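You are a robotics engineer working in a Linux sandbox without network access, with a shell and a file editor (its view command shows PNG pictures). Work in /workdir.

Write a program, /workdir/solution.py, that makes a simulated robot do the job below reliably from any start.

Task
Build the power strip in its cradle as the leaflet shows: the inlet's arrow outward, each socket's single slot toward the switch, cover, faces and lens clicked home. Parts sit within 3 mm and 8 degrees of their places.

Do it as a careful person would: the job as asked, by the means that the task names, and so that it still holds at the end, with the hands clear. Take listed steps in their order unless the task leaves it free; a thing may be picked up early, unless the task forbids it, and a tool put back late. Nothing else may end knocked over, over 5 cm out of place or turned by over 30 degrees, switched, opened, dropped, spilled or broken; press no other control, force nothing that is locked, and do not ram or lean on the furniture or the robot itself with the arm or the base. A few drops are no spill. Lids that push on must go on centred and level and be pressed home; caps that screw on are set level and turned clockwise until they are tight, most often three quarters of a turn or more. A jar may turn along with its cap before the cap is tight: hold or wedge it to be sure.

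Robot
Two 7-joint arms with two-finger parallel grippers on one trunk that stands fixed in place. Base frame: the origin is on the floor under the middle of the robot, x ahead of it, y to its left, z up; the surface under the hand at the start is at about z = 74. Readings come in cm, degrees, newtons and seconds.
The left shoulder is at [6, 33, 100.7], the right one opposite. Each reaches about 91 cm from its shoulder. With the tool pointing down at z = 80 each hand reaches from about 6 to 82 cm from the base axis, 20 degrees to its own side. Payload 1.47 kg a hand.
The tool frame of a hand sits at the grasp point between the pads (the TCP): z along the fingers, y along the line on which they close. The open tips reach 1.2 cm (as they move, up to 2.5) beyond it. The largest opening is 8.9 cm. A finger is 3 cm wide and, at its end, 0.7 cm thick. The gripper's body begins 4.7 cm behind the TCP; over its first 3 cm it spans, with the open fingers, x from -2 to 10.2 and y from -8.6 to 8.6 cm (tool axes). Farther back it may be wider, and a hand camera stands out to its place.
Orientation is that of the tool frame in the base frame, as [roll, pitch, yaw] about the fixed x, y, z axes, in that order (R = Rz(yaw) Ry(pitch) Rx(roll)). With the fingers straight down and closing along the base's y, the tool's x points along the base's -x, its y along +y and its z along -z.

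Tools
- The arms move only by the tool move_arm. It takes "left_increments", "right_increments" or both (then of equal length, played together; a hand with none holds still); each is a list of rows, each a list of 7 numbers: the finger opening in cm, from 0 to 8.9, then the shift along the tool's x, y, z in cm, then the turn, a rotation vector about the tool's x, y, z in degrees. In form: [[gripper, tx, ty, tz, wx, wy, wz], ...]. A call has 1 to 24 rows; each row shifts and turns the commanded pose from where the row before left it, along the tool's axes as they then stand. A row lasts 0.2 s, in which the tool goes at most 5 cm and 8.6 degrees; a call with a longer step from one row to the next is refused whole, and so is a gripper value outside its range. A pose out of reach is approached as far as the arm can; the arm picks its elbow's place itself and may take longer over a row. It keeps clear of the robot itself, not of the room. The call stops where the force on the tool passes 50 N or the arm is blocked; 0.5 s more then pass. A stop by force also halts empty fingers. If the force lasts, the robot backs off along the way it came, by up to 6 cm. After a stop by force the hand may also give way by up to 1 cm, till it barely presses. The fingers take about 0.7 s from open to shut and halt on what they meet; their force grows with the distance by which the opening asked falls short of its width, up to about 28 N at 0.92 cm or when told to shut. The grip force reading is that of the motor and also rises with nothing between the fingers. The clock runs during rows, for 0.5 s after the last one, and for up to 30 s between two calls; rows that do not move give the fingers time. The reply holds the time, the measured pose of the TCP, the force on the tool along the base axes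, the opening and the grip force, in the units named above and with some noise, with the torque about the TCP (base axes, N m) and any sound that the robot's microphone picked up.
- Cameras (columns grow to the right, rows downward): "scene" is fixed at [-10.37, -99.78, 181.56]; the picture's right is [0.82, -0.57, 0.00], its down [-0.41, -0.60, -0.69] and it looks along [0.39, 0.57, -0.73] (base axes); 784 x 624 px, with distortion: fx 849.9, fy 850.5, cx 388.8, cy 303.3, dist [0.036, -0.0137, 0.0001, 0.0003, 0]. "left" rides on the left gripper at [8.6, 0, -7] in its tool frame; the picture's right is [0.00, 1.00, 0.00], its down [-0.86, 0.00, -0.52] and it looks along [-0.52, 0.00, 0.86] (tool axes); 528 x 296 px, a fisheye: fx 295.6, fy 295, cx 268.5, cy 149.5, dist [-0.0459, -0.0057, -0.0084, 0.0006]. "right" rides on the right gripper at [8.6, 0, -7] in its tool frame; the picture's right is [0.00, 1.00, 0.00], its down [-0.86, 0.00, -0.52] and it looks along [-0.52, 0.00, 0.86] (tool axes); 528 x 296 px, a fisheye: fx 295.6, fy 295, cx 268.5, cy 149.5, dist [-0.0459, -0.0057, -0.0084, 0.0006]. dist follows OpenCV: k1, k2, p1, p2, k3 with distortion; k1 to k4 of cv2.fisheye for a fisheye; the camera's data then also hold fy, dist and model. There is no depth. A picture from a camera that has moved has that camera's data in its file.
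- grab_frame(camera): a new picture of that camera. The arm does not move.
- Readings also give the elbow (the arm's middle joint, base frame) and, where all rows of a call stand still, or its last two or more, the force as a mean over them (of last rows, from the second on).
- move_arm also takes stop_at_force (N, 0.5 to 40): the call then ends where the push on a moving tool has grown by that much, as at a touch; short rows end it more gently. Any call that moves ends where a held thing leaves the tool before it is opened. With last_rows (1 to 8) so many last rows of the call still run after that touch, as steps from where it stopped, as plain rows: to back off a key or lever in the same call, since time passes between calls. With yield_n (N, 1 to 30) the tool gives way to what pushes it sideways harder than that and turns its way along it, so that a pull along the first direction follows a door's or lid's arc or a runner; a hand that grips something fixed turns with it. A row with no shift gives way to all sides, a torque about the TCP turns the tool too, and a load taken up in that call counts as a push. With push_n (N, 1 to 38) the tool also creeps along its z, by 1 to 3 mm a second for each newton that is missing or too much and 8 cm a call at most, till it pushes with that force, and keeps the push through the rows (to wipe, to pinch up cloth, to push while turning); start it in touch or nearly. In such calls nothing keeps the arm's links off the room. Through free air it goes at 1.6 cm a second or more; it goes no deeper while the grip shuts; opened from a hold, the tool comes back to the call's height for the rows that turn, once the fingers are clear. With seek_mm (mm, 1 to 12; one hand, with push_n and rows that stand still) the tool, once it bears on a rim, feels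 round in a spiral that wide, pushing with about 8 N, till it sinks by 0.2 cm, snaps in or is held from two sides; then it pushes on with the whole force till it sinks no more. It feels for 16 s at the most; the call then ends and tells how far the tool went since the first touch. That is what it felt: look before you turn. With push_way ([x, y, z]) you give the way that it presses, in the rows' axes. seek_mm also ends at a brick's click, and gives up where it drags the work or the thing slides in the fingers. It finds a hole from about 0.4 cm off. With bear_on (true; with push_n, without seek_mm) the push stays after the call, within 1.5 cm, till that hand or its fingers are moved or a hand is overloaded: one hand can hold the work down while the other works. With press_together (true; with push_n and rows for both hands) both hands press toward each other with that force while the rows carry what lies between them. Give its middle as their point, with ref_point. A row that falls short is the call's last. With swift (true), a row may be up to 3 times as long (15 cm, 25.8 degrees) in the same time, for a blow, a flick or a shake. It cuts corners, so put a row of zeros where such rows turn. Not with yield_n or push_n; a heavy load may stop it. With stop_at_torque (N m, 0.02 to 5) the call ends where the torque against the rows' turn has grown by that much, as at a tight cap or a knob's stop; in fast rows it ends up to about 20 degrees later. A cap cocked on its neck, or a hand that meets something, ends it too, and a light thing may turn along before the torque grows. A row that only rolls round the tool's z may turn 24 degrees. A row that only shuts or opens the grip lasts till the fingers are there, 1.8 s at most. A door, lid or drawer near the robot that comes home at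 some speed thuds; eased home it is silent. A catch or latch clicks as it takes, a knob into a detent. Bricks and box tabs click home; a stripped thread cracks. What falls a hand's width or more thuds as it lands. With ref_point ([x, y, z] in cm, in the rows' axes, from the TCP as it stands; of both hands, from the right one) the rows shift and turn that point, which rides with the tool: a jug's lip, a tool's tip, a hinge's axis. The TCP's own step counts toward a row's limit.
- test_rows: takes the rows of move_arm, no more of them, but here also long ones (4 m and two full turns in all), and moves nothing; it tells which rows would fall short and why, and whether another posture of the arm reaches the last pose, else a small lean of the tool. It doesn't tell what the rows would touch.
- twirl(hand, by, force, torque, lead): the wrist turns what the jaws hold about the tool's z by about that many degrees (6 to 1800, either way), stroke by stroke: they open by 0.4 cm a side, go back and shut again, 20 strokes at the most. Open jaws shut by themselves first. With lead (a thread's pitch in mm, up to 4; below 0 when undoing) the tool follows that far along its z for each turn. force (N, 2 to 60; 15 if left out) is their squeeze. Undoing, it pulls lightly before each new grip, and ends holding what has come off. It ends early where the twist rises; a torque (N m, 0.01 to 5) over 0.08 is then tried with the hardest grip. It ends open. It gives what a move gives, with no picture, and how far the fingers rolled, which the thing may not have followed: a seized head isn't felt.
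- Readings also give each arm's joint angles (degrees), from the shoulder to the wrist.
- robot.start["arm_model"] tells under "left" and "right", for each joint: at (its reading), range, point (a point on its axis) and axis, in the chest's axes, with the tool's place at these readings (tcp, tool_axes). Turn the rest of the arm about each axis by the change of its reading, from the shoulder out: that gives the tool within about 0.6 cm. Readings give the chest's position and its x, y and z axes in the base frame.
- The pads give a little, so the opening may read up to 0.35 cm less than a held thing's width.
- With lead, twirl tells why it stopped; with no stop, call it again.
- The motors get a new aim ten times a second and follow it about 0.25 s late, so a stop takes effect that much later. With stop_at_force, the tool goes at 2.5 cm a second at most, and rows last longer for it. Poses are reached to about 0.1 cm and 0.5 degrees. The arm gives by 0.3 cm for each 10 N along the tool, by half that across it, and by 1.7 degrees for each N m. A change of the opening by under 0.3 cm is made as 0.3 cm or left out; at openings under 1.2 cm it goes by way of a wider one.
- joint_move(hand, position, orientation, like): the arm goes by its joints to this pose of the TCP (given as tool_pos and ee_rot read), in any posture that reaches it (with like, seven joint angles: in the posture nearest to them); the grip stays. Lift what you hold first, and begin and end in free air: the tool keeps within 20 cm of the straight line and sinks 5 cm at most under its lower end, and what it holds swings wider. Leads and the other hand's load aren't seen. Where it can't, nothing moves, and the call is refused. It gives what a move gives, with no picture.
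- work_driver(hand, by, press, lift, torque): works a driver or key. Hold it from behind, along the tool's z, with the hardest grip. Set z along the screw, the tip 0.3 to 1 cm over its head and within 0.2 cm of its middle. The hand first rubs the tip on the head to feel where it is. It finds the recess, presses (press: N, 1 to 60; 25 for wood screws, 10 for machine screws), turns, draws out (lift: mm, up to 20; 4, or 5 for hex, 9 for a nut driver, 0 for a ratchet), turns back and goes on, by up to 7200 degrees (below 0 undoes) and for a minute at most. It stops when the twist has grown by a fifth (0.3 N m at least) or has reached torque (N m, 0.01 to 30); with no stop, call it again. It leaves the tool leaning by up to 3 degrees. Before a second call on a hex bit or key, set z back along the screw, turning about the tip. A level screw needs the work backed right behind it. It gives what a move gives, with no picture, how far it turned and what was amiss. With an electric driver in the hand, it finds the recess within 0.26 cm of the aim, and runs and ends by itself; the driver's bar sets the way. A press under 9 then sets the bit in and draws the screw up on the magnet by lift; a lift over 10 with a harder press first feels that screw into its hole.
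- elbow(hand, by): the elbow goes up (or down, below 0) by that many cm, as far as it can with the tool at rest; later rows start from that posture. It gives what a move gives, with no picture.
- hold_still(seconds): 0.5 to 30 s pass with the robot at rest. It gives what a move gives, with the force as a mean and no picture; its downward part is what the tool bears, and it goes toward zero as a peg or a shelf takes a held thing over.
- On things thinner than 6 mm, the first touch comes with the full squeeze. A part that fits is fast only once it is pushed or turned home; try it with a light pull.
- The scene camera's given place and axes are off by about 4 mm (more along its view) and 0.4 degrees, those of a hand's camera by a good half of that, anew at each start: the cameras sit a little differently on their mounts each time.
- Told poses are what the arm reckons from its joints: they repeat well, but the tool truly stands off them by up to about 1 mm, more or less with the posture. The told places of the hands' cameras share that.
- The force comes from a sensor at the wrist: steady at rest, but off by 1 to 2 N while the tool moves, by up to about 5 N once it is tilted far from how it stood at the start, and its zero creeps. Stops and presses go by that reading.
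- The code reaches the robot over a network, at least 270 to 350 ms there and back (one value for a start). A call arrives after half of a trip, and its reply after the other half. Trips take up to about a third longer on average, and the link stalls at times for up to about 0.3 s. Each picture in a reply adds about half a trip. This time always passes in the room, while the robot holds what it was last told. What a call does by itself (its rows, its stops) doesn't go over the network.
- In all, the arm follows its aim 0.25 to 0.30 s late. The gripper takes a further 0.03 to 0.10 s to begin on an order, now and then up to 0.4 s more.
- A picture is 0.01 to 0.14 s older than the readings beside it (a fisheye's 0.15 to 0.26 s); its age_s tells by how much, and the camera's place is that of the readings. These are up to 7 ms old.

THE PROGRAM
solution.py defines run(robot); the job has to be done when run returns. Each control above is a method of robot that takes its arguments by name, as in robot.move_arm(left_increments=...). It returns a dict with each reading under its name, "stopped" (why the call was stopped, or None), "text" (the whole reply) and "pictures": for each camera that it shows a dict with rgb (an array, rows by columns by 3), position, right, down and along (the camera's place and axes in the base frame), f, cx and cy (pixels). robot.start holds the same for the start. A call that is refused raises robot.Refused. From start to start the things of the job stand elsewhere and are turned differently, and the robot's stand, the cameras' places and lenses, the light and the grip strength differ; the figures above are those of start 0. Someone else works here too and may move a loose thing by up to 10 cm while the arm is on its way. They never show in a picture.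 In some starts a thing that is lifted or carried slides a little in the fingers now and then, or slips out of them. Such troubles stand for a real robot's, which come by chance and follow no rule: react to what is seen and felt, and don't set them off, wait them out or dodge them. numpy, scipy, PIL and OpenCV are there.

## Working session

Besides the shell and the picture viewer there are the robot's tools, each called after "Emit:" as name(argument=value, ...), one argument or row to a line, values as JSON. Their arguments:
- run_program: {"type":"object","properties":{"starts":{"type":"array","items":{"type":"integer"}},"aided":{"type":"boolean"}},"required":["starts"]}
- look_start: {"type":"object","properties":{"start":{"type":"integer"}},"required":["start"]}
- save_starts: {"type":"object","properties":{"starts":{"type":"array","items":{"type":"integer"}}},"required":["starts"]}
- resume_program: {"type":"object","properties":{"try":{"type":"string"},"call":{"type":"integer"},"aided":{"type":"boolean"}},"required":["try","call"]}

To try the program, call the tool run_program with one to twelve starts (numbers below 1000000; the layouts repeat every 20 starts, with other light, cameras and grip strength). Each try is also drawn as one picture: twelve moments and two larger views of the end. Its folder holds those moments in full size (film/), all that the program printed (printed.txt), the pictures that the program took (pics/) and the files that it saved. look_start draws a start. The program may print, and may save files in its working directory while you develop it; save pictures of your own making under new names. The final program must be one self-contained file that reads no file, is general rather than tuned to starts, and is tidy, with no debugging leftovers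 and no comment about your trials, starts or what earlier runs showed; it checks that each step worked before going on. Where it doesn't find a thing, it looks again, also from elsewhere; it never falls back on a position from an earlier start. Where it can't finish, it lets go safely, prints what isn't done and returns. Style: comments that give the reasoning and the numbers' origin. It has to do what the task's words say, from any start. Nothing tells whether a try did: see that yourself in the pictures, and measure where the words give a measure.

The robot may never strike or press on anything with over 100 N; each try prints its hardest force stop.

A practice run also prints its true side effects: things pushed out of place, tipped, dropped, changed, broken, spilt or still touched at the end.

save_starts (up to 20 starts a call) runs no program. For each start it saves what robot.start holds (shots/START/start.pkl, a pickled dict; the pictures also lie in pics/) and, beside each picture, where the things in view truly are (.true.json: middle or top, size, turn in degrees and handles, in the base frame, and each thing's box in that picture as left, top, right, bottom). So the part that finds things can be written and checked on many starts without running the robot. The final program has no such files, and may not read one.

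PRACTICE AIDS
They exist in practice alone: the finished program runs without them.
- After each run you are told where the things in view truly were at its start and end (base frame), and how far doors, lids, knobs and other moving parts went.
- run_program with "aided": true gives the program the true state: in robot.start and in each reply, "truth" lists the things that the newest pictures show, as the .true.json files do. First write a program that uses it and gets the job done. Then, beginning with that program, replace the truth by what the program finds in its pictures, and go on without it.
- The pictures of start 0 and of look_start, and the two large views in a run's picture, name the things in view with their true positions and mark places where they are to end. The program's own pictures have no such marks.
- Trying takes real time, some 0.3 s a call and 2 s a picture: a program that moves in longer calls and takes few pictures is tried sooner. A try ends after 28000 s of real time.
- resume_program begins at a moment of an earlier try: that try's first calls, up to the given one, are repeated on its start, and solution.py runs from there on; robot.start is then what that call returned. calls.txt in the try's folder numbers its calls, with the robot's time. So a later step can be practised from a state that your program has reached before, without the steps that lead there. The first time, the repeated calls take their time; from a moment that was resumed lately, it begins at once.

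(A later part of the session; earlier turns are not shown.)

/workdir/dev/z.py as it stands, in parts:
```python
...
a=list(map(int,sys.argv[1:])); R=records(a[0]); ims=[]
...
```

```bash
cd /workdir && cat src/h_plan.py src/i_job.py dev/hook.py
```

```text
# --------------------------------------------------------------------------------------------------
# Choosing a hand and a grasp
# --------------------------------------------------------------------------------------------------

Plan = collections.namedtuple("Plan", "arm thing grasp width opening goal final")
RELEASE = 0.7  # how much the fingers open to let go


def grasp_pose(kind, grip, flip, lean):
    """The tool's pose in the part's frame, with the part in the middle of the piece of pad that reaches it."""
    angle, width, height, along = grip
    side, tilt = (1 if lean >= 0 else -1), np.radians(max(abs(lean), 0.01))
    half = min(kind.shape.high[2] - height, 2.5) / 2
    middle = (min(half / np.tan(tilt), 3 / np.cos(tilt) - half * np.tan(tilt)) - half * np.tan(tilt)) / 2
    return (shift(along) @ turn(z=angle + flip) @ shift(side * middle, 0, height) @ turn(y=180 + lean)
            @ shift(1.5 * side, 0, -tip_reach(width)))


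class Planner(Hands):
    def hand_room(self, arm, T, opening, thing):
        """The room round the hand at T and on its way down to there; below zero if it cannot be there."""
        if not (arm.kinematics.reaches(T) and arm.kinematics.reaches(shift(z=CLEAR) @ T)):
            return -1.0
        return self.bench.room(hand_shape(round(opening, 1)), T, [thing])

    def pick_room(self, arm, thing, grasp, width):
        """(cost, opening) for taking the thing that way, or None."""
        for spare, cost in ((1.8, 0.0), (0.9, 1.0)):
            room = self.hand_room(arm, thing.pose @ grasp, width + spare, thing)
            if room > 0.1:
                return cost + 4 * max(0.0, 0.6 - room), width + spare
        return None

    def endings(self, kind, target):
        """The grasps with which the part can be put in its place: (cost, arm, grasp, width, goal), cheapest first."""
        found = []
        for leans in ((0,), (8, -8), (16, -16)):
            for arm, (n, grip), flip, lean in itertools.product(self.arms, enumerate(kind.grips), (0, 180), leans):
                grasp = grasp_pose(kind, grip, flip, lean)
                goals = [target @ turn(z=360 * i / kind.turns) for i in range(kind.turns)]
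                goals = [g for g in goals if self.hand_room(arm, g @ grasp, grip[1] + RELEASE, None) > 0.03]
                if goals:
                    # The more the camera faces away from the shoulder, the freer the wrist.
                    goal = max(goals, key=lambda g: abs(wrap(heading(g @ grasp) - arm.kinematics.azimuth(g))))
                    cost = 0.2 * abs(lean) + 0.3 * n * (kind is not LENS) + 0.5 * (arm is not self.working)
                    found.append((cost, arm, grasp, grip[1], goal))
        return sorted(found, key=lambda ending: ending[0])

    def direct_plan(self, thing, endings, limit=np.inf):
        """The best way to carry the thing straight to its place, as (cost, plan), or None."""
        best = None
        for cost, arm, grasp, width, goal in endings:
            pick = cost < limit and self.pick_room(arm, thing, grasp, width)
            if pick and cost + pick[0] < limit:
                limit = cost + pick[0]
                best = limit, Plan(arm, thing, grasp, width, pick[1], goal, True)
        return best

    def free_spots(self, near, kind):
        """Places on bare table, 4 cm apart, the nearest first."""
        room = cv2.distanceTransform(self.bench.table(), cv2.DIST_L2, 3) * Bench.CELL
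        spots = Bench.SPOTS[::8, ::8][room[::8, ::8] > 3.5 + (kind.length > 9)]
        return np.insert(spots[np.argsort(norm(spots - near[:2], axis=1))], 2, self.bench.level, axis=1)

    def relay_plan(self, thing, endings):
        """A way to set the thing down on the table where a hand can take it on to its place, or None."""
        kind, picks = thing.kind, []
        for lean in (0, 10, -10, 20, -20, 30, -30, 40):
            for arm, (angle, width, height, along), flip in itertools.product(self.arms, kind.grips, (0, 180)):
                low = min(height, max(0.25, kind.shape.high[2] - 2.0))
                grasp = grasp_pose(kind, (angle, width, low, along), flip, lean)
                pick = self.pick_room(arm, thing, grasp, width)
                if pick:
                    picks.append((0.1 * abs(lean) + pick[0], arm, grasp, width, pick[1]))
            if len(picks) > 3:
                break
        picks = sorted(picks, key=lambda p: p[0])[:6]
        # Between the shoulders, 45 cm out, both hands reach well.
        for spot in self.free_spots(np.array([45.0, 0.0]), kind)[:40 * bool(picks)]:
            for (_, arm, grasp, width, opening), angle in itertools.product(picks, (0, 45, -45, 90, -90, 180)):
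                swept = arm.kinematics.azimuth(shift(*spot)) - arm.kinematics.azimuth(thing.pose)
                yaw = heading(thing.pose) + angle + swept * (kind.length < 9)
                goal = shift(*spot) @ turn(z=yaw)
                if (not self.bench.clear_for(thing, goal)
                        or self.hand_room(arm, goal @ grasp, width + RELEASE, thing) < 0.8):
                    continue
                was, thing.pose = thing.pose, goal
                onward = self.direct_plan(thing, endings, endings[0][0] + 1.3)
                thing.pose = was
                if onward:
                    return Plan(arm, thing, grasp, width, opening, goal, False)
        return None

    def plan(self, kind, target):
        things, endings = self.bench.loose(kind), self.endings(kind, target)
        direct = [p for p in (self.direct_plan(t, endings) for t in things) if p]
        if direct:
            return min(direct, key=lambda p: p[0])[1]
        for thing in things if endings else ():
            plan = self.relay_plan(thing, endings)
            if plan:
                return plan
        raise Trouble(f"no hand can get at the {kind.name}")


# --------------------------------------------------------------------------------------------------
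# The job
# --------------------------------------------------------------------------------------------------

# The leaflet's steps: what goes where, in the shell's frame.
STEPS = ([(SHELL, shift())]
         + [(RAIL, shift(RAIL_X, s * RAIL_Y, FLOOR)) for s in SIDES]
         + [(INLET, shift(INLET_X, 0, FLOOR)), (SWITCH, shift(SWITCH_X, 0, FLOOR)), (RESISTOR, shift(LAMP_X, 0, 1.15))]
         + [(BLOCK, shift(x, 0, FLOOR)) for x in SOCKETS[::-1]]
         + [(SHUTTER, shift(x, 0, FLOOR + 1.7)) for x in SOCKETS[::-1]]
         + [(COVER, shift(0, 0, RIM))]
         + [(FACE, shift(x, 0, RIM + LID - 0.7)) for x in SOCKETS]
         + [(LENS, shift(LAMP_X, 0, RIM + LID - 0.66))])
CLICKS = (COVER, FACE, LENS)
DROP_IN = (SHELL, RESISTOR)  # these have play in their seats; all others are push fits
FIRM = 32.0  # newtons; with the arm's lag the push peaks some 6 N higher, past the 35 N of the tightest fits
SOFTNESS = 0.07  # cm that the arm stays behind its aim for each newton


class Job(Planner):
    def __init__(self, robot):
        super().__init__(robot)
        self.robot, self.troubles = robot, 0
        self.done = 0  # how many of the leaflet's steps
        self.strip = None  # the shell's frame: where it is to go, then where it is
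        self.last_seen = {}  # for each kind, where one went missing

    def look_closely(self, plan):
        """From over the thing. Gives it as now seen, or None if it is no longer there."""
        arm, old = plan.arm, plan.thing
        self.last_seen[old.kind] = old.middle
        arm.opening = plan.opening
        view = self.look_from(arm, self.raised(arm, old.pose @ plan.grasp, CLEAR + 5 * (old.kind.length > 9)))
        self.bench.note(view, old)
        thing = min(self.bench.loose(old.kind), key=lambda t: norm(t.middle - old.middle), default=None)
        if thing is None or norm(thing.middle - old.middle) > 2.5:
            return None
        thing.pose = fit_thing(thing, view, 0.4).pose
        dbg_view("close", view, [thing])  #D
        dbg("close", thing.kind.name, thing.middle, heading(thing.pose), edge_support(view, thing).mean())  #D
        if not shows(view, thing):
            self.bench.things.remove(thing)
            return None
        period = 360 / thing.kind.turns  # of the ways round that look alike, the one it was planned with
        thing.pose = thing.pose @ turn(z=period * round(wrap(heading(old.pose) - heading(thing.pose)) / period))
        return thing

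    def grasp(self, plan):
        """Shut the fingers on the thing between them."""
        arm, thing = plan.arm, plan.thing
        arm.grip(plan.width - 1.2)
        if not -0.45 < arm.width - plan.width < 0.25:
            raise Trouble(f"the fingers shut to {arm.width:.1f} cm on the {thing.kind.name}")
        # The pads square the part up and centre it; along them it stays where it stood.
        x = untwist(inv(arm.pose) @ thing.pose @ plan.grasp)
        arm.load = thing, twist([x[0], 0, x[2], 0, x[4], 0]) @ inv(plan.grasp)
        self.bench.things.remove(thing)
        dbg("held", arm.width, x)  #D

    def pick(self, plan):
        arm, thing = plan.arm, plan.thing
        T = thing.pose @ plan.grasp
        if norm((arm.aim - T)[:2, 3]) > 1.0 or norm(untwist(inv(arm.aim) @ T)[3:]) > 4:
            self.travel(arm, T)
        if arm.sink(T, TOUCH) > 0.3:
            raise Trouble(f"the fingers met something beside the {thing.kind.name}")
        view = arm.look()
        seen = fit_thing(thing, view, 0.2)
        dbg_view("bottom", view, [seen])  #D
        dbg("bottom", seen.middle - thing.middle, heading(seen.pose) - heading(thing.pose), edge_support(view, seen).mean())  #D
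        if not shows(view, seen):
            raise Trouble(f"the {thing.kind.name} is not between the fingers")
        thing.pose = seen.pose
        T = thing.pose @ plan.grasp
        if norm((arm.pose - T)[:3, 3]) > 0.2:
            arm.go([shift(z=0.3) @ T, T])
        self.grasp(plan)

    def strip_offset(self, view):
        """How far the strip shows from where it is reckoned to be: the arm's own error, and the shell's play."""
        fixed = [t for t in self.bench.things if not t.loose]
        marks = [t for t in fixed if t.kind is not CRADLE]
        if sum(len(edge_support(view.behind(u for u in fixed if u is not t), t)) for t in marks) < 40:
            marks = fixed
        centre, back = shift(*view.tool[:3, 3]), inv(view.pose)

        def offset(x):
            return centre @ twist([x[0], x[1], 0, 0, 0, x[2]]) @ inv(centre)

        terms = [(view.behind(u for u in fixed if u is not t), t.kind.shape, lambda x, t=t: back @ offset(x) @ t.pose)
                 for t in marks]
        x, fit = fit_edges(terms, [0.1, 0.1, 0.2])
        dbg("strip", x, fit)  #D
        dbg_terms("strip", view, terms, x)  #D
        return offset(x)

    def sight_load(self, arm, view):
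        """Bring up to date where the part is in the fingers. Gives whether it has stayed as it was taken.

        Sizes that are off by a hair make a small part seem nearer or farther, so only what it has moved
        across the line of sight counts.
        """
        thing, held = arm.load
        middle, back = shift(*apply(held, thing.kind.middle) * (0, 0, 1)), inv(view.pose) @ view.tool
        sight = (middle - inv(back))[:3, 3] * (1, 0, 1)
        sight /= norm(sight)

        def moved(x):
            return middle @ twist(x[:6] + x[6] * np.r_[sight, 0, 0, 0]) @ inv(middle) @ held

        small = thing.kind.length < 9
        terms = [(view, thing.kind.shape, lambda x: back @ moved(x))]
        still, fit = fit_edges(terms, [0.06, 0.05, 0.02, 0.2, 0.3, 0.2, 0.15 if small else 0.02], search=False)
        slid, better = fit_edges(terms, [0.3, 0.05, 0.3, 0.2, 3.0, 0.2, 0.02])
        across = np.cross(sight, slid[:3])[1]
        dbg("load", still, fit, slid, better, "across", across)  #D
        dbg_terms("load", view, terms, slid if better > fit + 0.07 else still)  #D
        if max(fit, better) < 0.3:
            raise Trouble(f"the {thing.kind.name} does not sit right in the fingers")
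        stayed = better < fit + 0.07 or (small and abs(across) < 0.08 and abs(slid[4]) < 3)
        arm.load = thing, moved((still if stayed else slid) * (1, 1, 1, 1, 1, 1, 0))
        return stayed

    def sight(self, arm, goal):
        """The tool's pose that brings the part to its goal in the strip.

        One picture shows both the part in the fingers and the strip under it, so most errors cancel.
        """
        view = arm.look()
        self.sight_load(arm, view)
        thing, held = arm.load
        return self.strip_offset(view.behind([Thing(thing.kind, view.tool @ held)])) @ goal @ inv(held)

    def let_go(self, arm, pose):
        thing = arm.load[0]
        arm.grip(arm.width + RELEASE)
        arm.load, thing.pose = None, pose
        self.bench.things.append(thing)
        arm.rise(4.0)

    def seat(self, arm, T):
        """Set the part down at T, and push it home if it needs that. Gives whether it went in."""
        kind = arm.load[0].kind
        touched = high = arm.sink(T, TOUCH, beyond=0.8, step=0.3)
        dbg("touch", kind.name, (arm.pose - T)[:3, 3], untwist(arm.pose @ inv(T))[3:], arm.force)  #D
        if kind not in DROP_IN and touched < 1.2:
            T = shift(*(arm.pose - T)[:2, 3]) @ T  # the seat's bevel has led the hand to the middle
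            force = FIRM / 2 if kind is RAIL else FIRM
            high = arm.sink(T, force, beyond=0.5 + force * SOFTNESS, step=0.35)
            dbg("pressed", kind.name, (arm.pose - T)[:3, 3], untwist(arm.pose @ inv(T))[3:], arm.force)  #D
        return high < (0.5 if touched - high > 0.2 or kind is RESISTOR else 0.25)

    def inspect(self, arm, thing):
        """The thing in the strip as a picture shows it, and how far its worst corner is from its place."""
        arm.grip(OPEN)
        view = arm.look()
        others = [t for t in self.bench.things if not t.loose]
        there = Thing(thing.kind, self.strip_offset(view.behind([thing])) @ thing.pose)
        view = view.behind(others)
        seen = fit_thing(there, view, 0.06, 0.25)
        if not shows(view, seen):
            seen = fit_thing(there, view, 0.4, 0.4)
        corners = np.vstack(thing.kind.shape.solids)
        off = norm(apply(seen.pose, corners) - apply(there.pose, corners), axis=1).max()
        dbg("after", untwist(inv(there.pose) @ seen.pose), off, edge_support(view, seen).mean())  #D
        dbg_view("after", view, [seen])  #D
        return (seen, off) if shows(view, seen) else (None, np.inf)

    def insert(self, plan):
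        arm, thing = plan.arm, plan.thing
        hover = shift(z=2.0 + (thing.kind is COVER))
        T = plan.goal @ inv(arm.load[1])
        self.travel(arm, T)
        if arm.sink(hover @ T, TOUCH) > 0.4:
            raise Trouble(f"the {thing.kind.name} met something over its place")
        # The pads centre the part between them, so a miss is most likely along them.
        for nudge in ((0, 0), (0, 0), (0.15, 0), (-0.15, 0), (0, 0.12), (0, -0.12), (0.3, 0), (-0.3, 0)):
            T = self.sight(arm, plan.goal) @ shift(*nudge)
            if self.seat(arm, T):
                break
            arm.go(between(arm.aim, hover @ T, 1.0))
        else:
            raise Trouble(f"the {thing.kind.name} does not go into its place")
        self.let_go(arm, plan.goal)
        seen, off = self.inspect(arm, thing)
        thing.loose = False
        if thing.kind is SHELL and seen:
            x = untwist(inv(thing.pose) @ seen.pose)
            thing.pose = self.strip = thing.pose @ twist(x * (1, 1, 0, 0, 0, 1))

    def set_down(self, plan):
        """On the table, for another grasp."""
        arm = plan.arm
        self.travel(arm, plan.goal @ inv(arm.load[1]))
        self.sight_load(arm, arm.look())
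        if arm.sink(plan.goal @ inv(arm.load[1]), TOUCH, beyond=0.8) > 0.6:
            raise Trouble(f"the {plan.thing.kind.name} met something over the table")
        self.let_go(arm, plan.goal)

    def fit_part(self, kind, place):
        for _ in range(8):
            if not self.bench.loose(kind):
                self.search(kind, self.last_seen.get(kind, self.strip[:3, 3]))
            plan = self.plan(kind, self.strip @ place)
            dbg("PLAN", kind.name, plan.arm.hand, plan.thing.middle, "yaw", heading(plan.thing.pose @ plan.grasp), "lean", lean_of(plan.grasp), plan.width, plan.opening, plan.goal[:3, 3], plan.final)  #D
            was = plan.thing.pose
            thing = self.look_closely(plan)
            if thing is None:
                continue
            plan = plan._replace(thing=thing)
            if abs(wrap(heading(thing.pose) - heading(was))) > 12 or not self.pick_room(plan.arm, thing, plan.grasp, plan.width):
                continue
            self.pick(plan)
            if plan.final:
                return self.insert(plan)
            self.set_down(plan)
        raise Trouble(f"the {kind.name} could not be fitted")

    def build(self):
        if self.strip is None:  #D
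            self.strip = self.take_stock().pose @ shift(z=PLATE)
        while self.done < len(STEPS):
            dbg_state(self)  #D
            if self.done >= DEV_STEPS: return  #D
            try:
                self.fit_part(*STEPS[self.done])
            except Trouble as trouble:
                print("TROUBLE", trouble)
                arm = self.working
                dbg_view("trouble", arm.look(), [])
                arm.load = None
                arm.grip(OPEN)
                arm.rise(10)
                dbg_view("trouble", arm.look(), [])
                self.robot.grab_frame(camera="scene")
                self.troubles += 1
                if self.troubles > 3: raise
                continue
            self.done += 1
        self.park()


def run(robot):
    try:
        Job(robot).build()
    except Trouble as trouble:
        print("Not done:", trouble)


import pickle, time, traceback
np.set_printoptions(precision=2, suppress=True, linewidth=220)
DEV = dict(n=0, t0=time.time(), calls=0, robot=None, log=[])
_print = print
def print(*a, flush=True):
    with open('log.txt', 'a') as f: _print(*a, file=f)
def dbg(*a):
    print('[%d]' % DEV['calls'], *[round(float(x), 2) if isinstance(x, (float, np.floating)) else x for x in a], flush=True)
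def dbg_move(arm, rows, options):
    off = np.r_[(arm.pose - arm.aim)[:3, 3], untwist(arm.pose @ inv(arm.aim))[3:]]
    extra = {k: v for k, v in arm.reply.items() if not k.startswith(('left', 'right', 'chest', 'stopped in')) and k not in ('text', 'time_s', 'stopped', 'pictures')}
    print('    .%d' % DEV['calls'], arm.hand[0], len(rows), options or '', arm.pose[:3, 3], 'off', off, 'F', arm.force, 'w', arm.width, 'J', arm.joints[[2, 3, 6]].round(), (arm.reply['stopped'] or '').replace('the force on the tool changed by as much as was asked; the commanded pose now lies on the row\'s line, as far along as the tool got','F'), extra or '', flush=True)
def _draw(view, sets, tag, labels=()):
    k = 2
    im = cv2.resize((255 * (view.rgb / 255.) ** .7).astype(np.uint8), None, fx=k, fy=k, interpolation=cv2.INTER_CUBIC)
    for n, uv in enumerate(sets):
        for u in uv: cv2.circle(im, tuple(int(round(a * 16)) for a in (u + .5) * k - .5), 7, (255, 0, 255) if n == 0 or labels else (0, 255, 0), -1, cv2.LINE_AA, 4)
        if labels and len(uv): cv2.putText(im, labels[n], tuple(int(a) for a in uv.min(0) * k), 0, .45, (255, 255, 0), 1)
    cv2.imwrite('v%03d_%s.jpg' % (DEV['calls'], tag), im[..., ::-1], [cv2.IMWRITE_JPEG_QUALITY, 88])
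def _keep(tag, view, things, **more):
    d = {k: v for k, v in view.data.items() if k != 'rgb'}
    d['png'] = cv2.imencode('.png', view.rgb)[1]
    rec = dict(tag=tag, call=DEV['calls'], pic=d, hand=view.arm.hand, lens=view.arm.lens.copy(), mount=view.arm.mount, width=view.arm.width,
               things=[(t.kind.name, t.pose.copy(), t.loose, t.seen_from) for t in things], **more)
    with open('log.pkl', 'ab') as f: pickle.dump(rec, f)
def dbg_view(tag, view, things):
    _draw(view, [seen_edges(view, t.kind.shape, inv(view.pose) @ t.pose)[2] for t in things], tag, [t.kind.name.split()[-1][:5] for t in things])
    _keep(tag, view, things)
def dbg_terms(tag, view, terms, x):
    _draw(view, [seen_edges(v, s, p(x))[2] for v, s, p in terms], tag)
    job = DEV['job']
    _keep(tag, view, job.bench.things, load=view.arm.load and (view.arm.load[0].kind.name, view.arm.load[1]))
def dbg_find(*a): pass
def dbg_things(things):
    for t in things: dbg('  thing', t.kind.name, t.middle, heading(t.pose), t.seen_from, t.loose)
class _Robot:
    def __init__(s, r): s._r = r; s.start = r.start; s.Refused = r.Refused
    def __getattr__(s, n):
        f = getattr(s._r, n)
        def g(**k):
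            DEV['calls'] += 1
            return f(**k)
        return g
import io, base64
class _P(pickle.Pickler):
    def persistent_id(s, o):
        if isinstance(o, _Robot): return 'robot'
        if isinstance(o, Kind): return 'kind:' + o.name
        if isinstance(o, type) and o.__module__ == Job.__module__: return 'cls:' + o.__name__
class _U(pickle.Unpickler):
    def persistent_load(s, i):
        if i == 'robot': return DEV['robot']
        if i[:4] == 'cls:': return globals()[i[4:]]
        return next(k for k in globals().values() if isinstance(k, Kind) and k.name == i[5:])
def dbg_state(job):
    with open('state%04d.pkl' % DEV['calls'], 'wb') as f: _P(f).dump(job.__dict__)
    dbg('STATE step', job.done, 'time', max(a.reply['time_s'] for a in job.arms))
RESUME = None
_run = run
_init = Job.__init__
def _init2(self, robot):
    DEV['job'] = self; DEV['robot'] = robot
    if RESUME:
        import zlib
        self.__dict__.update(_U(io.BytesIO(zlib.decompress(base64.b64decode(RESUME[1])))).load()); DEV['calls'] = RESUME[0]
    else: _init(self, robot)
Job.__init__ = _init2
def run(robot):
    try: _run(_Robot(robot))
    except Exception: print(traceback.format_exc())
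    _print('real', round(time.time() - DEV['t0']), 'cpu', round(time.process_time()), 'steps', DEV['job'].done, [l.strip()[:70] for l in open('log.txt') if 'TROUBLE' in l or 'Not done' in l or 'Error' in l][:6])
```

```bash
cd /workdir && cat dev/lib.py dev/l.sh dev/s1.py dev/p1.py dev/sh.py dev/z.py dev/z2.py dev/ed.py; ls runs; ls runs/017_start4 | head -30; du -sh runs
```

```text
import pickle,json,sys,glob,time
for f in sorted(glob.glob('/workdir/src/*.py')): exec(compile(open(f).read(),f,'exec'))
np.set_printoptions(precision=2,suppress=True,linewidth=200)
NAMES={'lower shell':SHELL,'strip cover':COVER,'contact rail':RAIL,'mains inlet':INLET,'rocker switch':SWITCH,'sleeved resistor':RESISTOR,'contact block':BLOCK,'safety shutter':SHUTTER,'socket face':FACE}
class FakeArm:
    def __init__(s,st,h):
        s.lens=np.zeros(6); s.width=8.9; p=st['pictures'][h]
        T=shift(*st[h+'_tool_pos']); T[:3,:3]=Rotation.from_euler('xyz',st[h+'_ee_rot'],degrees=True).as_matrix()
        C=shift(*p['position']); C[:3,:3]=Rotation.from_matrix(np.array([p['right'],p['down'],p['along']]).T).as_matrix()
        s.mount=inv(T)@C
def draw(v,things,scale=2,gam=.8,label=True):
    im=cv2.resize((255*(v.rgb/255.)**gam).astype(np.uint8),None,fx=scale,fy=scale,interpolation=cv2.INTER_CUBIC)
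    for t in things:
        idx,_,uv,n=seen_edges(v,t.kind.shape,inv(v.pose)@t.pose)
        for u in uv: cv2.circle(im,tuple(int(round(a*16)) for a in (u+.5)*scale-.5),8,(255,0,255),-1,cv2.LINE_AA,4)
        if label and len(uv): cv2.putText(im,t.kind.name.split()[-1][:5],tuple(int(a) for a in uv.min(0)*scale),0,.45,(255,255,0),1)
    return im
def sheet(ims,cols,fn='/tmp/a.png'):
    ims=list(ims)+[ims[0]*0]*(-len(ims)%cols)
    cv2.imwrite(fn,np.vstack([np.hstack(ims[i:i+cols]) for i in range(0,len(ims),cols)])[...,::-1])
PAL=np.zeros((65,3),np.uint8); PAL[[1,2,4,8,16,32,64]]=[(40,80,160),(220,220,220),(60,60,60),(255,0,0),(230,180,0),(0,220,0),(160,0,160)]
def dbg(*a): print(*[round(float(x), 2) if isinstance(x, (float, np.floating)) else x for x in a])
def dbg_view(*a): pass
def dbg_terms(*a): pass
def dbg_things(*a): pass
def dbg_state(*a): pass
KINDS={k.name:k for k in list(globals().values()) if isinstance(k,Kind)}
class A0: pass
def records(run):
    d=glob.glob('/workdir/runs/%03d_*'%run)[0]; out=[]
    with open(d+'/log.pkl','rb') as f:
        while True:
            try: out.append(pickle.load(f))
            except EOFError: return out
def view_of(r,arm=None):
    if arm is None: arm=A0(); arm.lens=r['lens']
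    arm.mount=r['mount']; arm.width=r['width']; arm.hand=r['hand']
    return View({**r['pic'],'rgb':cv2.imdecode(r['pic']['png'],1)},arm)
def things_of(r):
    out=[]
    for n,p,l,sf in r['things']: t=Thing(KINDS[n],p,sf); t.loose=l; out.append(t)
    return out
class _U(pickle.Unpickler):
    def persistent_load(s,i):
        if i=='robot': return None
        if i[:4]=='cls:': return globals()[i[4:]]
        return KINDS[i[5:]]
def rundir(run): return glob.glob('/workdir/runs/%03d_*'%run if isinstance(run,int) else '/workdir/runs/%03d_start%d'%run)[0]
def state(run,k=0):
    fs=sorted(glob.glob(rundir(run)+'/state*.pkl')); j=Job.__new__(Job); j.__dict__.update(_U(open(fs[k],'rb')).load()); return j
def records(run):
    out=[]
    with open(rundir(run)+'/log.pkl','rb') as f:
        while True:
            try: out.append(pickle.load(f))
            except EOFError: return out
def dbg_find(*a): pass
#!/bin/bash
# l.sh RUN START pattern before after
sed -e 's/ off \[[^]]*\]//' -e "s/{'stop_at_force': \([0-9.]*\)}/F<\1/" -e 's/  */ /g' -e 's/stopped in row/row/' /workdir/runs/$(printf %03d $1)_start$2/log.txt | grep -B${4:-6} -A${5:-2} -m${6:-9} -E "$3" | cut -c1-${W:-190}
# re-run the stock-taking on recorded survey views and compare with the truth
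exec(open('/workdir/dev/lib.py').read())
import multiprocessing as mp
def truth(start):
    out={}
    for f in glob.glob('/workdir/shots/%d/pics/*.true.json'%(start%20)):
        for t in json.load(open(f))['things']: out[t['name'],tuple(t['centre'])]=t
    return list(out.values())
def survey_views(run):
    R=records(run); first=[]; 
    for r in R:
        if r['tag']=='note': first.append(r)
        else: break
    second=[r for r in R if r['tag']=='note'][len(first):2*len(first)]
    return first,second
def one(run):
    first,second=survey_views(run); j=state(run); out=[]
    for recs,level,keep in ((first,74.0,[]),(second,j.bench.level,j.bench.all_of(CRADLE))):
        t0=time.process_time(); b=Bench(level); b.things+=keep
        for r in recs: b.note(view_of(r))
        b.mark_stands(); tr=truth(run[1]); msg=[]
        for k in (CRADLE,SHELL,COVER,RAIL)+SMALL_KINDS:
            if len(b.all_of(k))!=k.count: msg.append('%s x%d %s'%(k.name,len(b.all_of(k)),[t.middle[:2].round() for t in b.all_of(k)]))
        for t in tr:
            k=NAMES.get(t['name'])
            if k:
                m=min(b.all_of(k),key=lambda u:norm(u.middle-t['centre']),default=None)
                if m is None or norm((m.middle-t['centre'])[:2])>1.0: msg.append('miss %s %s'%(k.name,t['centre'][:2]))
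                elif abs(wrap((heading(m.pose)-t['yaw'])*k.turns))/k.turns>8: msg.append('yaw %s %.0f'%(k.name,wrap(heading(m.pose)-t['yaw'])))
        out.append('%s %.0fs stands %d: %s'%(run,time.process_time()-t0,len(b.stands),msg))
    return '\n'.join(out)
def all_runs(first=15):
    return [(int(d[-len(d.split('/')[-1]):][:3]),int(d.split('start')[1])) for d in sorted(glob.glob('/workdir/runs/*')) if int(d.split('/')[-1][:3])>=first and glob.glob(d+'/state*')]
if __name__=='__main__':
    def dbg(*a): pass
    cv2.setNumThreads(1)
    with mp.Pool(2) as p:
        for s in p.imap(one,all_runs(int(sys.argv[1]))): print(s,flush=True)
# plan through all the steps offline from a run's first state
__name__='x'
exec(open('/workdir/dev/s1.py').read())
def dbg(*a): pass
def through(run):
    j=state(run); out=[]; t00=time.process_time()
    for k in (SHELL,COVER,RAIL)+SMALL_KINDS:
        tr=[t for t in truth(run[1]) if NAMES.get(t['name']) is k]
        if len(tr)==k.count:
            for t in j.bench.all_of(k): j.bench.things.remove(t)
            j.bench.things+=[Thing(k,shift(*t['centre'][:2],t['foot_top_z'][0])@turn(z=t['yaw'])) for t in tr]
    for kind,place in STEPS:
        for _ in range(3):
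            t0=time.process_time()
            try: p=j.plan(kind,j.strip@place)
            except Trouble as e:
                out.append('!!%s(%.0fs)'%(e,time.process_time()-t0)); t=Thing(kind,j.strip@place); t.loose=False; j.bench.things.append(t); j.bench.things=[u for u in j.bench.things if u not in j.bench.loose(kind)[:1]]; break
            arm=p.arm; arm.opening=p.opening; arm.load=None; A=p.thing.pose@p.grasp; B=p.goal@p.grasp
            s=arm.aim if j.working is arm else j.waiting_pose(arm); j.working=arm
            r1=j.route(arm,j.raised(arm,s),j.raised(arm,A)); arm.load=p.thing,inv(p.grasp); arm.width=p.width
            r2=j.route(arm,j.raised(arm,A),j.raised(arm,B)); arm.load=None; arm.aim=j.raised(arm,B); r3=j.route(arm,arm.aim,j.waiting_pose(arm))
            dt=time.process_time()-t0; l=lean_of(p.grasp)
            out.append('%s:%s%s%s%s%s'%(kind.name.split()[-1][:3],arm.hand[0],'%+d'%round(l) if abs(l)>1 else '','' if p.final else '*','' if r1 and r2 and r3 else '!!route%d%d%d'%(bool(r1),bool(r2),bool(r3)),'(%.0fs)'%dt if dt>4 else ''))
            p.thing.pose=p.goal
            if p.final: p.thing.loose=False; break
    return '%s %.0fs '%(run,time.process_time()-t00)+' '.join(out)
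if len(sys.argv)>1:
    import concurrent.futures as cf
    __name__='__main__'; through.__module__='__main__'
    cv2.setNumThreads(1)
    with mp.Pool(2) as p:
        for s in p.imap(through,all_runs(int(sys.argv[1]))): print(s,flush=True)
import sys,glob,cv2,numpy as np
# sh.py RUN cols pattern...
d=glob.glob('/workdir/runs/%03d_*'%int(sys.argv[1]))[0]; cols=int(sys.argv[2])
fs=sum([sorted(glob.glob(f'{d}/v{p}*.jpg')) for p in sys.argv[3:]],[])
ims=[]
for f in fs:
    im=cv2.imread(f); cv2.putText(im,f.split('/')[-1][:-4],(5,20),0,.7,(0,255,255),2)
    w=min(1056,1800//cols); ims.append(cv2.resize(im,(w,w*592//1056),interpolation=cv2.INTER_AREA))
ims+=[ims[0]*0]*(-len(ims)%cols)
cv2.imwrite('/tmp/a.png',np.vstack([np.hstack(ims[i:i+cols]) for i in range(0,len(ims),cols)]))
# z.py RUN call x0 y0 x1 y1 [call ...] : zoomed raw crops (negative call: with the first thing's edges)
exec(open('/workdir/dev/lib.py').read())
a=list(map(int,sys.argv[1:])); R=records(a[0]); ims=[]
for i in range(1,len(a),5):
    c,x0,y0,x1,y1=a[i:i+5]; r=[r for r in R if r['call']==abs(c)][-1]
    im=cv2.imdecode(r['pic']['png'],1)[y0:y1,x0:x1]; im=(255*(im/255.)**.6).astype(np.uint8)
    s=min(590/im.shape[1],590/im.shape[0]); im=cv2.resize(im,None,fx=s,fy=s,interpolation=cv2.INTER_CUBIC)
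    if c<0:
        v=view_of(r); t=Thing(KINDS[r['load'][0]],v.tool@r['load'][1]) if r.get('load') else things_of(r)[0]
        for u in seen_edges(v,t.kind.shape,inv(v.pose)@t.pose)[2]: cv2.circle(im,tuple(int(round(b*16)) for b in (u-(x0,y0)+.5)*s-.5),20,(255,0,255),-1,cv2.LINE_AA,4)
    o=np.zeros((590,590,3),np.uint8); o[:im.shape[0],:im.shape[1]]=im[:590,:590]; cv2.putText(o,str(c),(5,20),0,.7,(255,255,0),2); ims.append(o)
sheet(ims,3)
# z2.py RUN call px py pz half ... : zoom on a point given in the shell's frame, raw and with fixed things' edges
exec(open('/workdir/dev/lib.py').read())
run=int(sys.argv[1]); a=list(map(float,sys.argv[2:])); R=records(run); ims=[]
shell=[t for t in things_of([r for r in R if r['tag']=='strip'][-1]) if t.kind is SHELL][0]
for i in range(0,len(a),5):
    c,px,py,pz,h=a[i:i+5]; r=[r for r in R if r['call']==int(c)][-1]; v=view_of(r)
    back=inv(v.pose); x,f=fit_edges([(v,SHELL.shape,lambda x: back@shell.moved([x[0],x[1],0,0,0,x[2]]))],[.1,.1,.2])
    P=shell.moved([x[0],x[1],0,0,0,x[2]]); u0=v.project(apply(P,(px,py,pz))); S=440; s=S/2/h
    M=np.float32([[s,0,S/2-s*u0[0]],[0,s,S/2-s*u0[1]]])
    im=cv2.warpAffine(v.rgb,M,(S,S),flags=cv2.INTER_CUBIC).astype(float); lo,hi=np.percentile(im,(3,99.5)); im=np.clip((im-lo)/(hi-lo)*255,0,255).astype(np.uint8); o=im.copy()
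    for u in seen_edges(v,Shape(SHELL.shape.solids,step=.07,plain=[0]),back@P)[2]: cv2.circle(o,tuple(int(round(b*16)) for b in (u-u0)*s+S/2),16,(255,0,255),-1,cv2.LINE_AA,4)
    cv2.putText(im,str(int(c)),(5,20),0,.7,(255,255,0),2); ims+=[im,o]
sheet(ims,4)
def sub(f,a,b):
    f='/workdir/'+f; s=open(f).read(); assert s.count(a)==1,(f,a,s.count(a)); open(f,'w').write(s.replace(a,b))
def span(f,a,b,new):
    f='/workdir/'+f; s=open(f).read(); i=s.index(a); j=s.index(b,i) if b else len(s); open(f,'w').write(s[:i]+new+s[j:])
002_start0
003_start0
004_start0
005_start0
006_start0
007_start0
008_start0
009_start0
010_start0
011_start0
012_start0
013_start0
014_start0
015_start0
016_start1
016_start2
016_start3
017_start1
017_start2
017_start3
017_start4
017_start5
017_start6
calls.txt
film
film.png
log.pkl
log.txt
pics
printed.txt
solution.py
state0064.pkl
state0079.pkl
state0095.pkl
state0111.pkl
state0132.pkl
state0152.pkl
state0166.pkl
state0180.pkl
state0196.pkl
state0224.pkl
state0238.pkl
state0255.pkl
state0333.pkl
v006_note.jpg
v008_note.jpg
v010_note.jpg
v013_note.jpg
v015_note.jpg
v017_note.jpg
v019_note.jpg
v021_note.jpg
v023_note.jpg
856M	runs
```

```bash
cd /workdir && cat > dev/sh.py <<'E'
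import sys,glob,cv2,numpy as np
# sh.py RUN[:START] cols pattern...
r=sys.argv[1].split(':')
d=glob.glob('/workdir/runs/%03d_%s'%(int(r[0]),'start'+r[1] if r[1:] else '*'))[0]; cols=int(sys.argv[2])
fs=sum([sorted(glob.glob(f'{d}/v{p}*.jpg')) for p in sys.argv[3:]],[])
ims=[]
for f in fs:
    im=cv2.imread(f); cv2.putText(im,f.split('/')[-1][:-4],(5,20),0,.7,(0,255,255),2)
    w=min(1056,1700//cols); ims.append(cv2.resize(im,(w,w*592//1056),interpolation=cv2.INTER_AREA))
ims+=[ims[0]*0]*(-len(ims)%cols)
cv2.imwrite('/tmp/a.png',np.vstack([np.hstack(ims[i:i+cols]) for i in range(0,len(ims),cols)]))
E
sed -i 's/a=list(map(int,sys.argv\[1:\])); R=records(a\[0\])/a=[0]+list(map(int,sys.argv[2:])); R=records(rs(sys.argv[1]))/' dev/z.py
sed -i 's/run=int(sys.argv\[1\])/run=rs(sys.argv[1])/' dev/z2.py
echo "def rs(s): return tuple(map(int,s.split(':'))) if ':' in s else int(s)" >> dev/lib.py
dev/l.sh 17 4 TROUBLE 9 3 4; python3 dev/sh.py 17:4 3 '*trouble'
```

```text
 .168 r 17 [34.67 13.02 83.28] F [-0.1 -0.2 0.9] w 4.83 J [ 51. 108. 79.] 
[169] elbow [ 45.7 23.8 13.5 109.5 -7.1 47.9 62.3] [ 0.04 -0.02 0.03] None
[170] close contact block [34.69 13.18 75.09] 91.23 0.58
 .171 r 13 F<6.0 [34.67 13.2 77.47] F [-0.2 0.3 0.7] w 4.83 J [ 12. 110. 63.] 
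[172] bottom [-0.08 0.04 0. ] 0.04 0.52
 .173 r 1 [34.6 13.28 77.49] F [0.1 0.3 0.8] w 3.0 J [ 12. 110. 63.] 
[173] held 3.0 [0.01 0.07 0.05 0.2 0.3 0.03]
 .174 r 3 [34.6 13.24 84.5 ] F [0. 0.5 0.9] w 3.0 J [ 14. 109. 62.] 
 .175 r 11 [ 43.11 -13.83 84.53] F [0. 0. 0.5] w 1.77 J [ 4. 137. 24.] row 8 (right hand): the held thing left the tool; the commanded pose is now the measured one 
TROUBLE the right hand was stopped: row 8 (right hand): the held thing left the tool; the commanded pose is now the measured one
 .177 r 1 [ 43.12 -13.85 84.52] F [-0.2 0. 0.5] w 8.88 J [ 4. 137. 24.] 
 .178 r 5 [ 43.04 -13.84 94.53] F [-0.1 0.3 0.6] w 8.88 J [ 4. 130. 23.] 
[180] STATE step 6 time 361.5
--
 .226 l 18 [63.17 26.08 83.36] F [-0.2 0. -0.3] w 4.77 J [-36. 100. -77.] 
[227] elbow [ 30.4 31.5 -27.4 100.7 17.8 52.1 -73. ] [-0.05 -0.03 0.02] None
[228] close contact block [63.04 25.97 75.09] 21.9 0.61
 .229 l 13 F<6.0 [62.98 25.98 77.44] F [-0.3 -0.3 0.4] w 4.77 J [-24. 102. -75.] 
[230] bottom [0. 0.03 0. ] -0.39 0.6
 .231 l 1 [62.97 25.97 77.48] F [-0.3 -0.6 0.4] w 3.0 J [-24. 102. -75.] 
[231] held 3.0 [-0. -0.08 0.04 -0. -0.1 0.09]
 .232 l 3 [62.97 25.89 84.52] F [-0.3 -0.4 -0.2] w 2.79 J [-26. 100. -71.] 
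 .233 l 14 [62.69 25.2 84.49] F [-0.3 0.1 -0.2] w 1.77 J [-26. 101. -69.] row 1 (left hand): the held thing left the tool; the commanded pose is now the measured one 
TROUBLE the left hand was stopped: row 1 (left hand): the held thing left the tool; the commanded pose is now the measured one
 .235 l 1 [62.68 25.18 84.5 ] F [-0.3 -0.2 -0.3] w 8.85 J [-26. 101. -69.] 
 .236 l 5 [62.67 25.27 94.48] F [-0.2 -0.3 -0.4] w 8.85 J [-28. 94. -66.] 
[238] STATE step 8 time 466.4
--
[311] elbow [ 19.2 -30. 16.2 151. -20.4 73.3 123.8] [ 0.03 -0.07 -0.05] None
 .313 r 13 [ 64.57 -49. 93.51] F [ 0.2 -1.1 1.2] w 8.85 J [ -7. 121. -4.] 
 .315 r 5 [ 46.48 -48.79 93.52] F [-0.3 -1.2 0.7] w 8.85 J [ -9. 156. 6.] 
 .317 r 9 [ 78.58 -51.01 93.59] F [ 0.3 -0.8 0.3] w 8.85 J [-15. 72. -57.] 
 .319 r 13 [ 30.22 -46.89 93.61] F [-0.4 -1.3 0.4] w 8.85 J [ -5. 174. 67.] 
 .321 r 11 [ 64.99 -68.11 93.71] F [ 0. -1. 1.] w 8.85 J [-10. 101. -6.] 
 .323 r 4 [ 47.05 -67.58 93.44] F [-0.3 -0.9 0.3] w 8.85 J [-17. 136. -1.] 
 .325 r 8 [ 78.8 -68.45 93.75] F [-0.7 -1.5 1.6] w 8.85 J [-8. 53. -4.] 
 .327 r 11 [ 29.93 -67.12 93.61] F [-0.3 -0.7 0.4] w 8.85 J [-18. 159. 15.] 
TROUBLE no contact block was found
 .330 r 1 [ 29.93 -67.12 93.61] F [-0.1 -1. 0.3] w 8.85 J [-18. 159. 15.] 
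 .331 r 5 [ 29.89 -67.14 103.53] F [-0.7 -1.6 0.7] w 8.85 J [-16. 148. 12.] 
[333] STATE step 9 time 636.9
--
[386] elbow [ 30.6 -28.9 5.7 150.9 -24.8 75.4 128.7] [ 0.06 -0.08 0. ] None
 .388 r 13 [ 64.55 -49.04 93.5 ] F [-0.8 -0.8 1. ] w 8.85 J [-17. 121. -8.] 
 .390 r 4 [ 46.51 -48.74 93.65] F [-0.5 -1.1 0.6] w 8.85 J [-18. 156. 13.] 
 .392 r 9 [ 78.56 -51.03 93.57] F [-0.8 -1.1 0.1] w 8.85 J [-25. 72. -60.] 
 .394 r 13 [ 30.23 -46.87 93.6 ] F [-0.6 -1. 0.3] w 8.85 J [-12. 173. 74.] 
 .396 r 11 [ 64.91 -68.14 93.57] F [-0.9 -1.2 0.6] w 8.85 J [-19. 101. -13.] 
 .398 r 4 [ 47.33 -67.63 93.65] F [-0.5 -0.8 0.8] w 8.85 J [-31. 136. 0.] 
 .400 r 7 [ 78.6 -68.43 93.67] F [-0.9 -0.9 0.6] w 8.85 J [-18. 54. -8.] 
 .402 r 11 [ 29.8 -67.09 93.63] F [-0.7 -0.7 0.7] w 8.85 J [-28. 158. 23.] 
TROUBLE no contact block was found
 .405 r 1 [ 29.83 -67.08 93.61] F [-0.5 -0.7 0.9] w 8.85 J [-28. 158. 23.] 
 .406 r 5 [ 29.8 -67.13 103.58] F [-0.9 -0.9 0.3] w 8.85 J [-26. 147. 20.] 
Not done: no contact block was found
```

View /tmp/a.png

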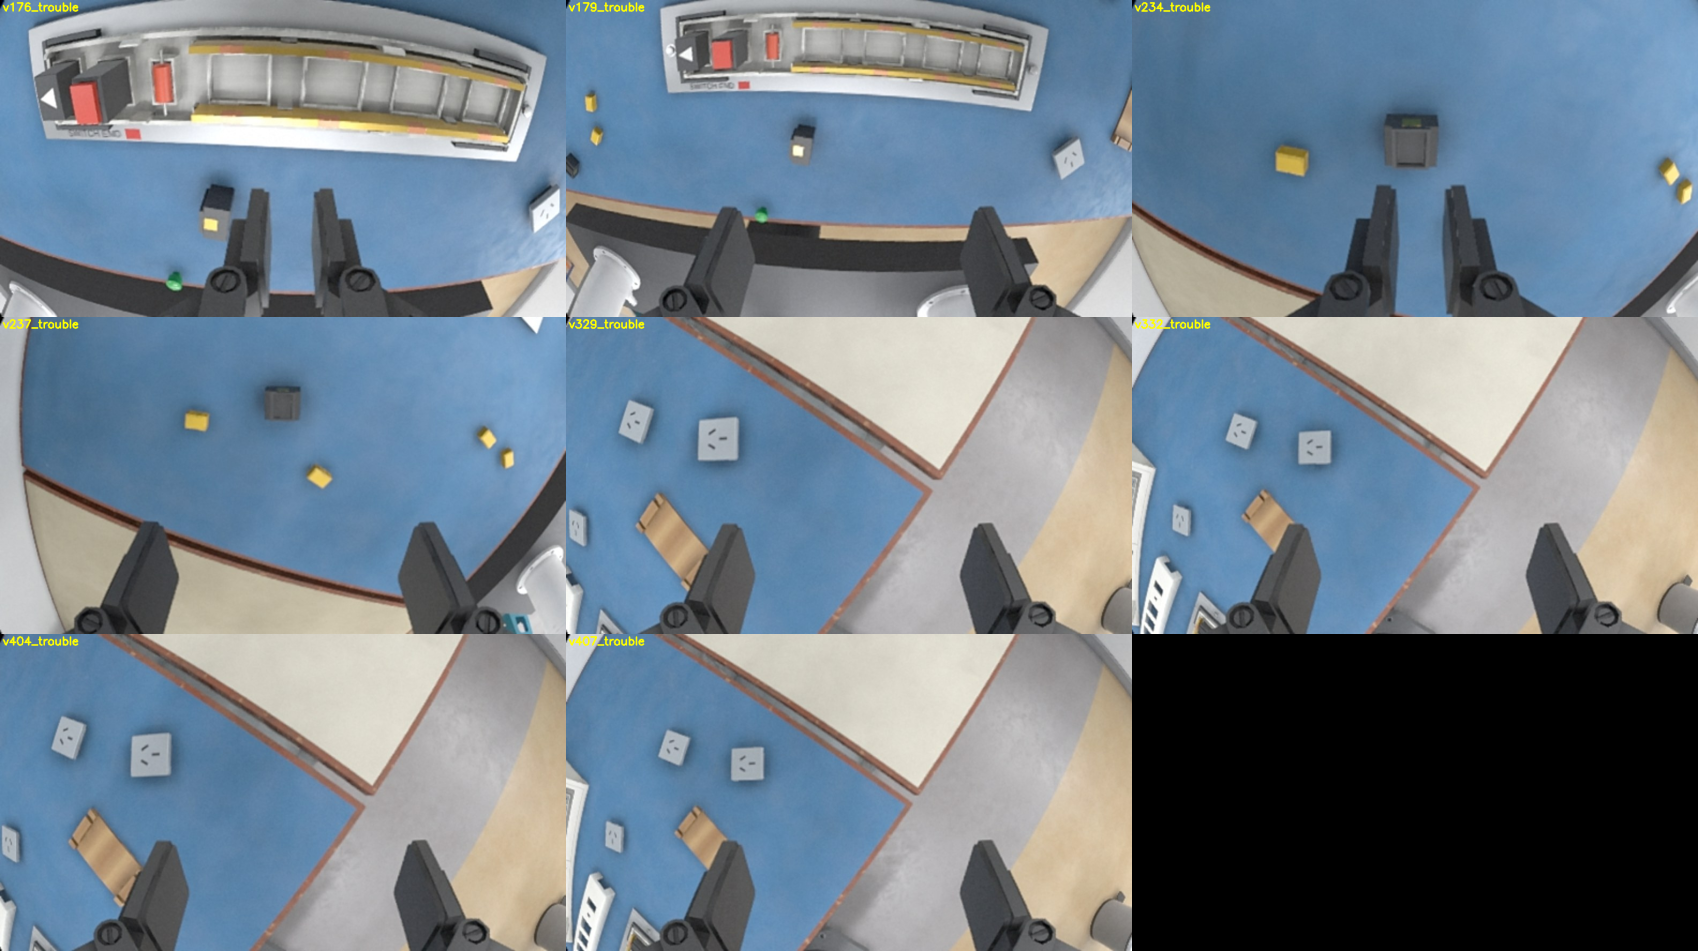

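```bash
cd /workdir && OMP_NUM_THREADS=1 python3 dev/s1.py 17; python3 dev/sh.py 17:3 3 00[0-9]_note 01[0-9]_note 02[0-9]_note
```

```text
(17, 1) 10s stands 1: []
(17, 1) 8s stands 1: []
(17, 2) 10s stands 1: ['switch x0 []', 'miss switch [31.2, -9.0]']
(17, 2) 6s stands 1: ['switch x0 []', 'miss switch [31.2, -9.0]']
(17, 3) 21s stands 1: ['shell x0 []', 'miss shell [26.0, -27.6]', 'yaw shutter -165']
(17, 3) 19s stands 1: ['shell x0 []', 'miss shell [26.0, -27.6]']
(17, 4) 8s stands 1: ['resistor x0 []', 'miss resistor [41.9, 38.3]', 'miss shutter [69.7, 30.5]']
(17, 4) 6s stands 1: []
(17, 5) 10s stands 1: ['yaw contact block -89']
(17, 5) 6s stands 1: ['yaw contact block -89']
(17, 6) 10s stands 1: []
(17, 6) 6s stands 1: ['yaw shutter -171']
```

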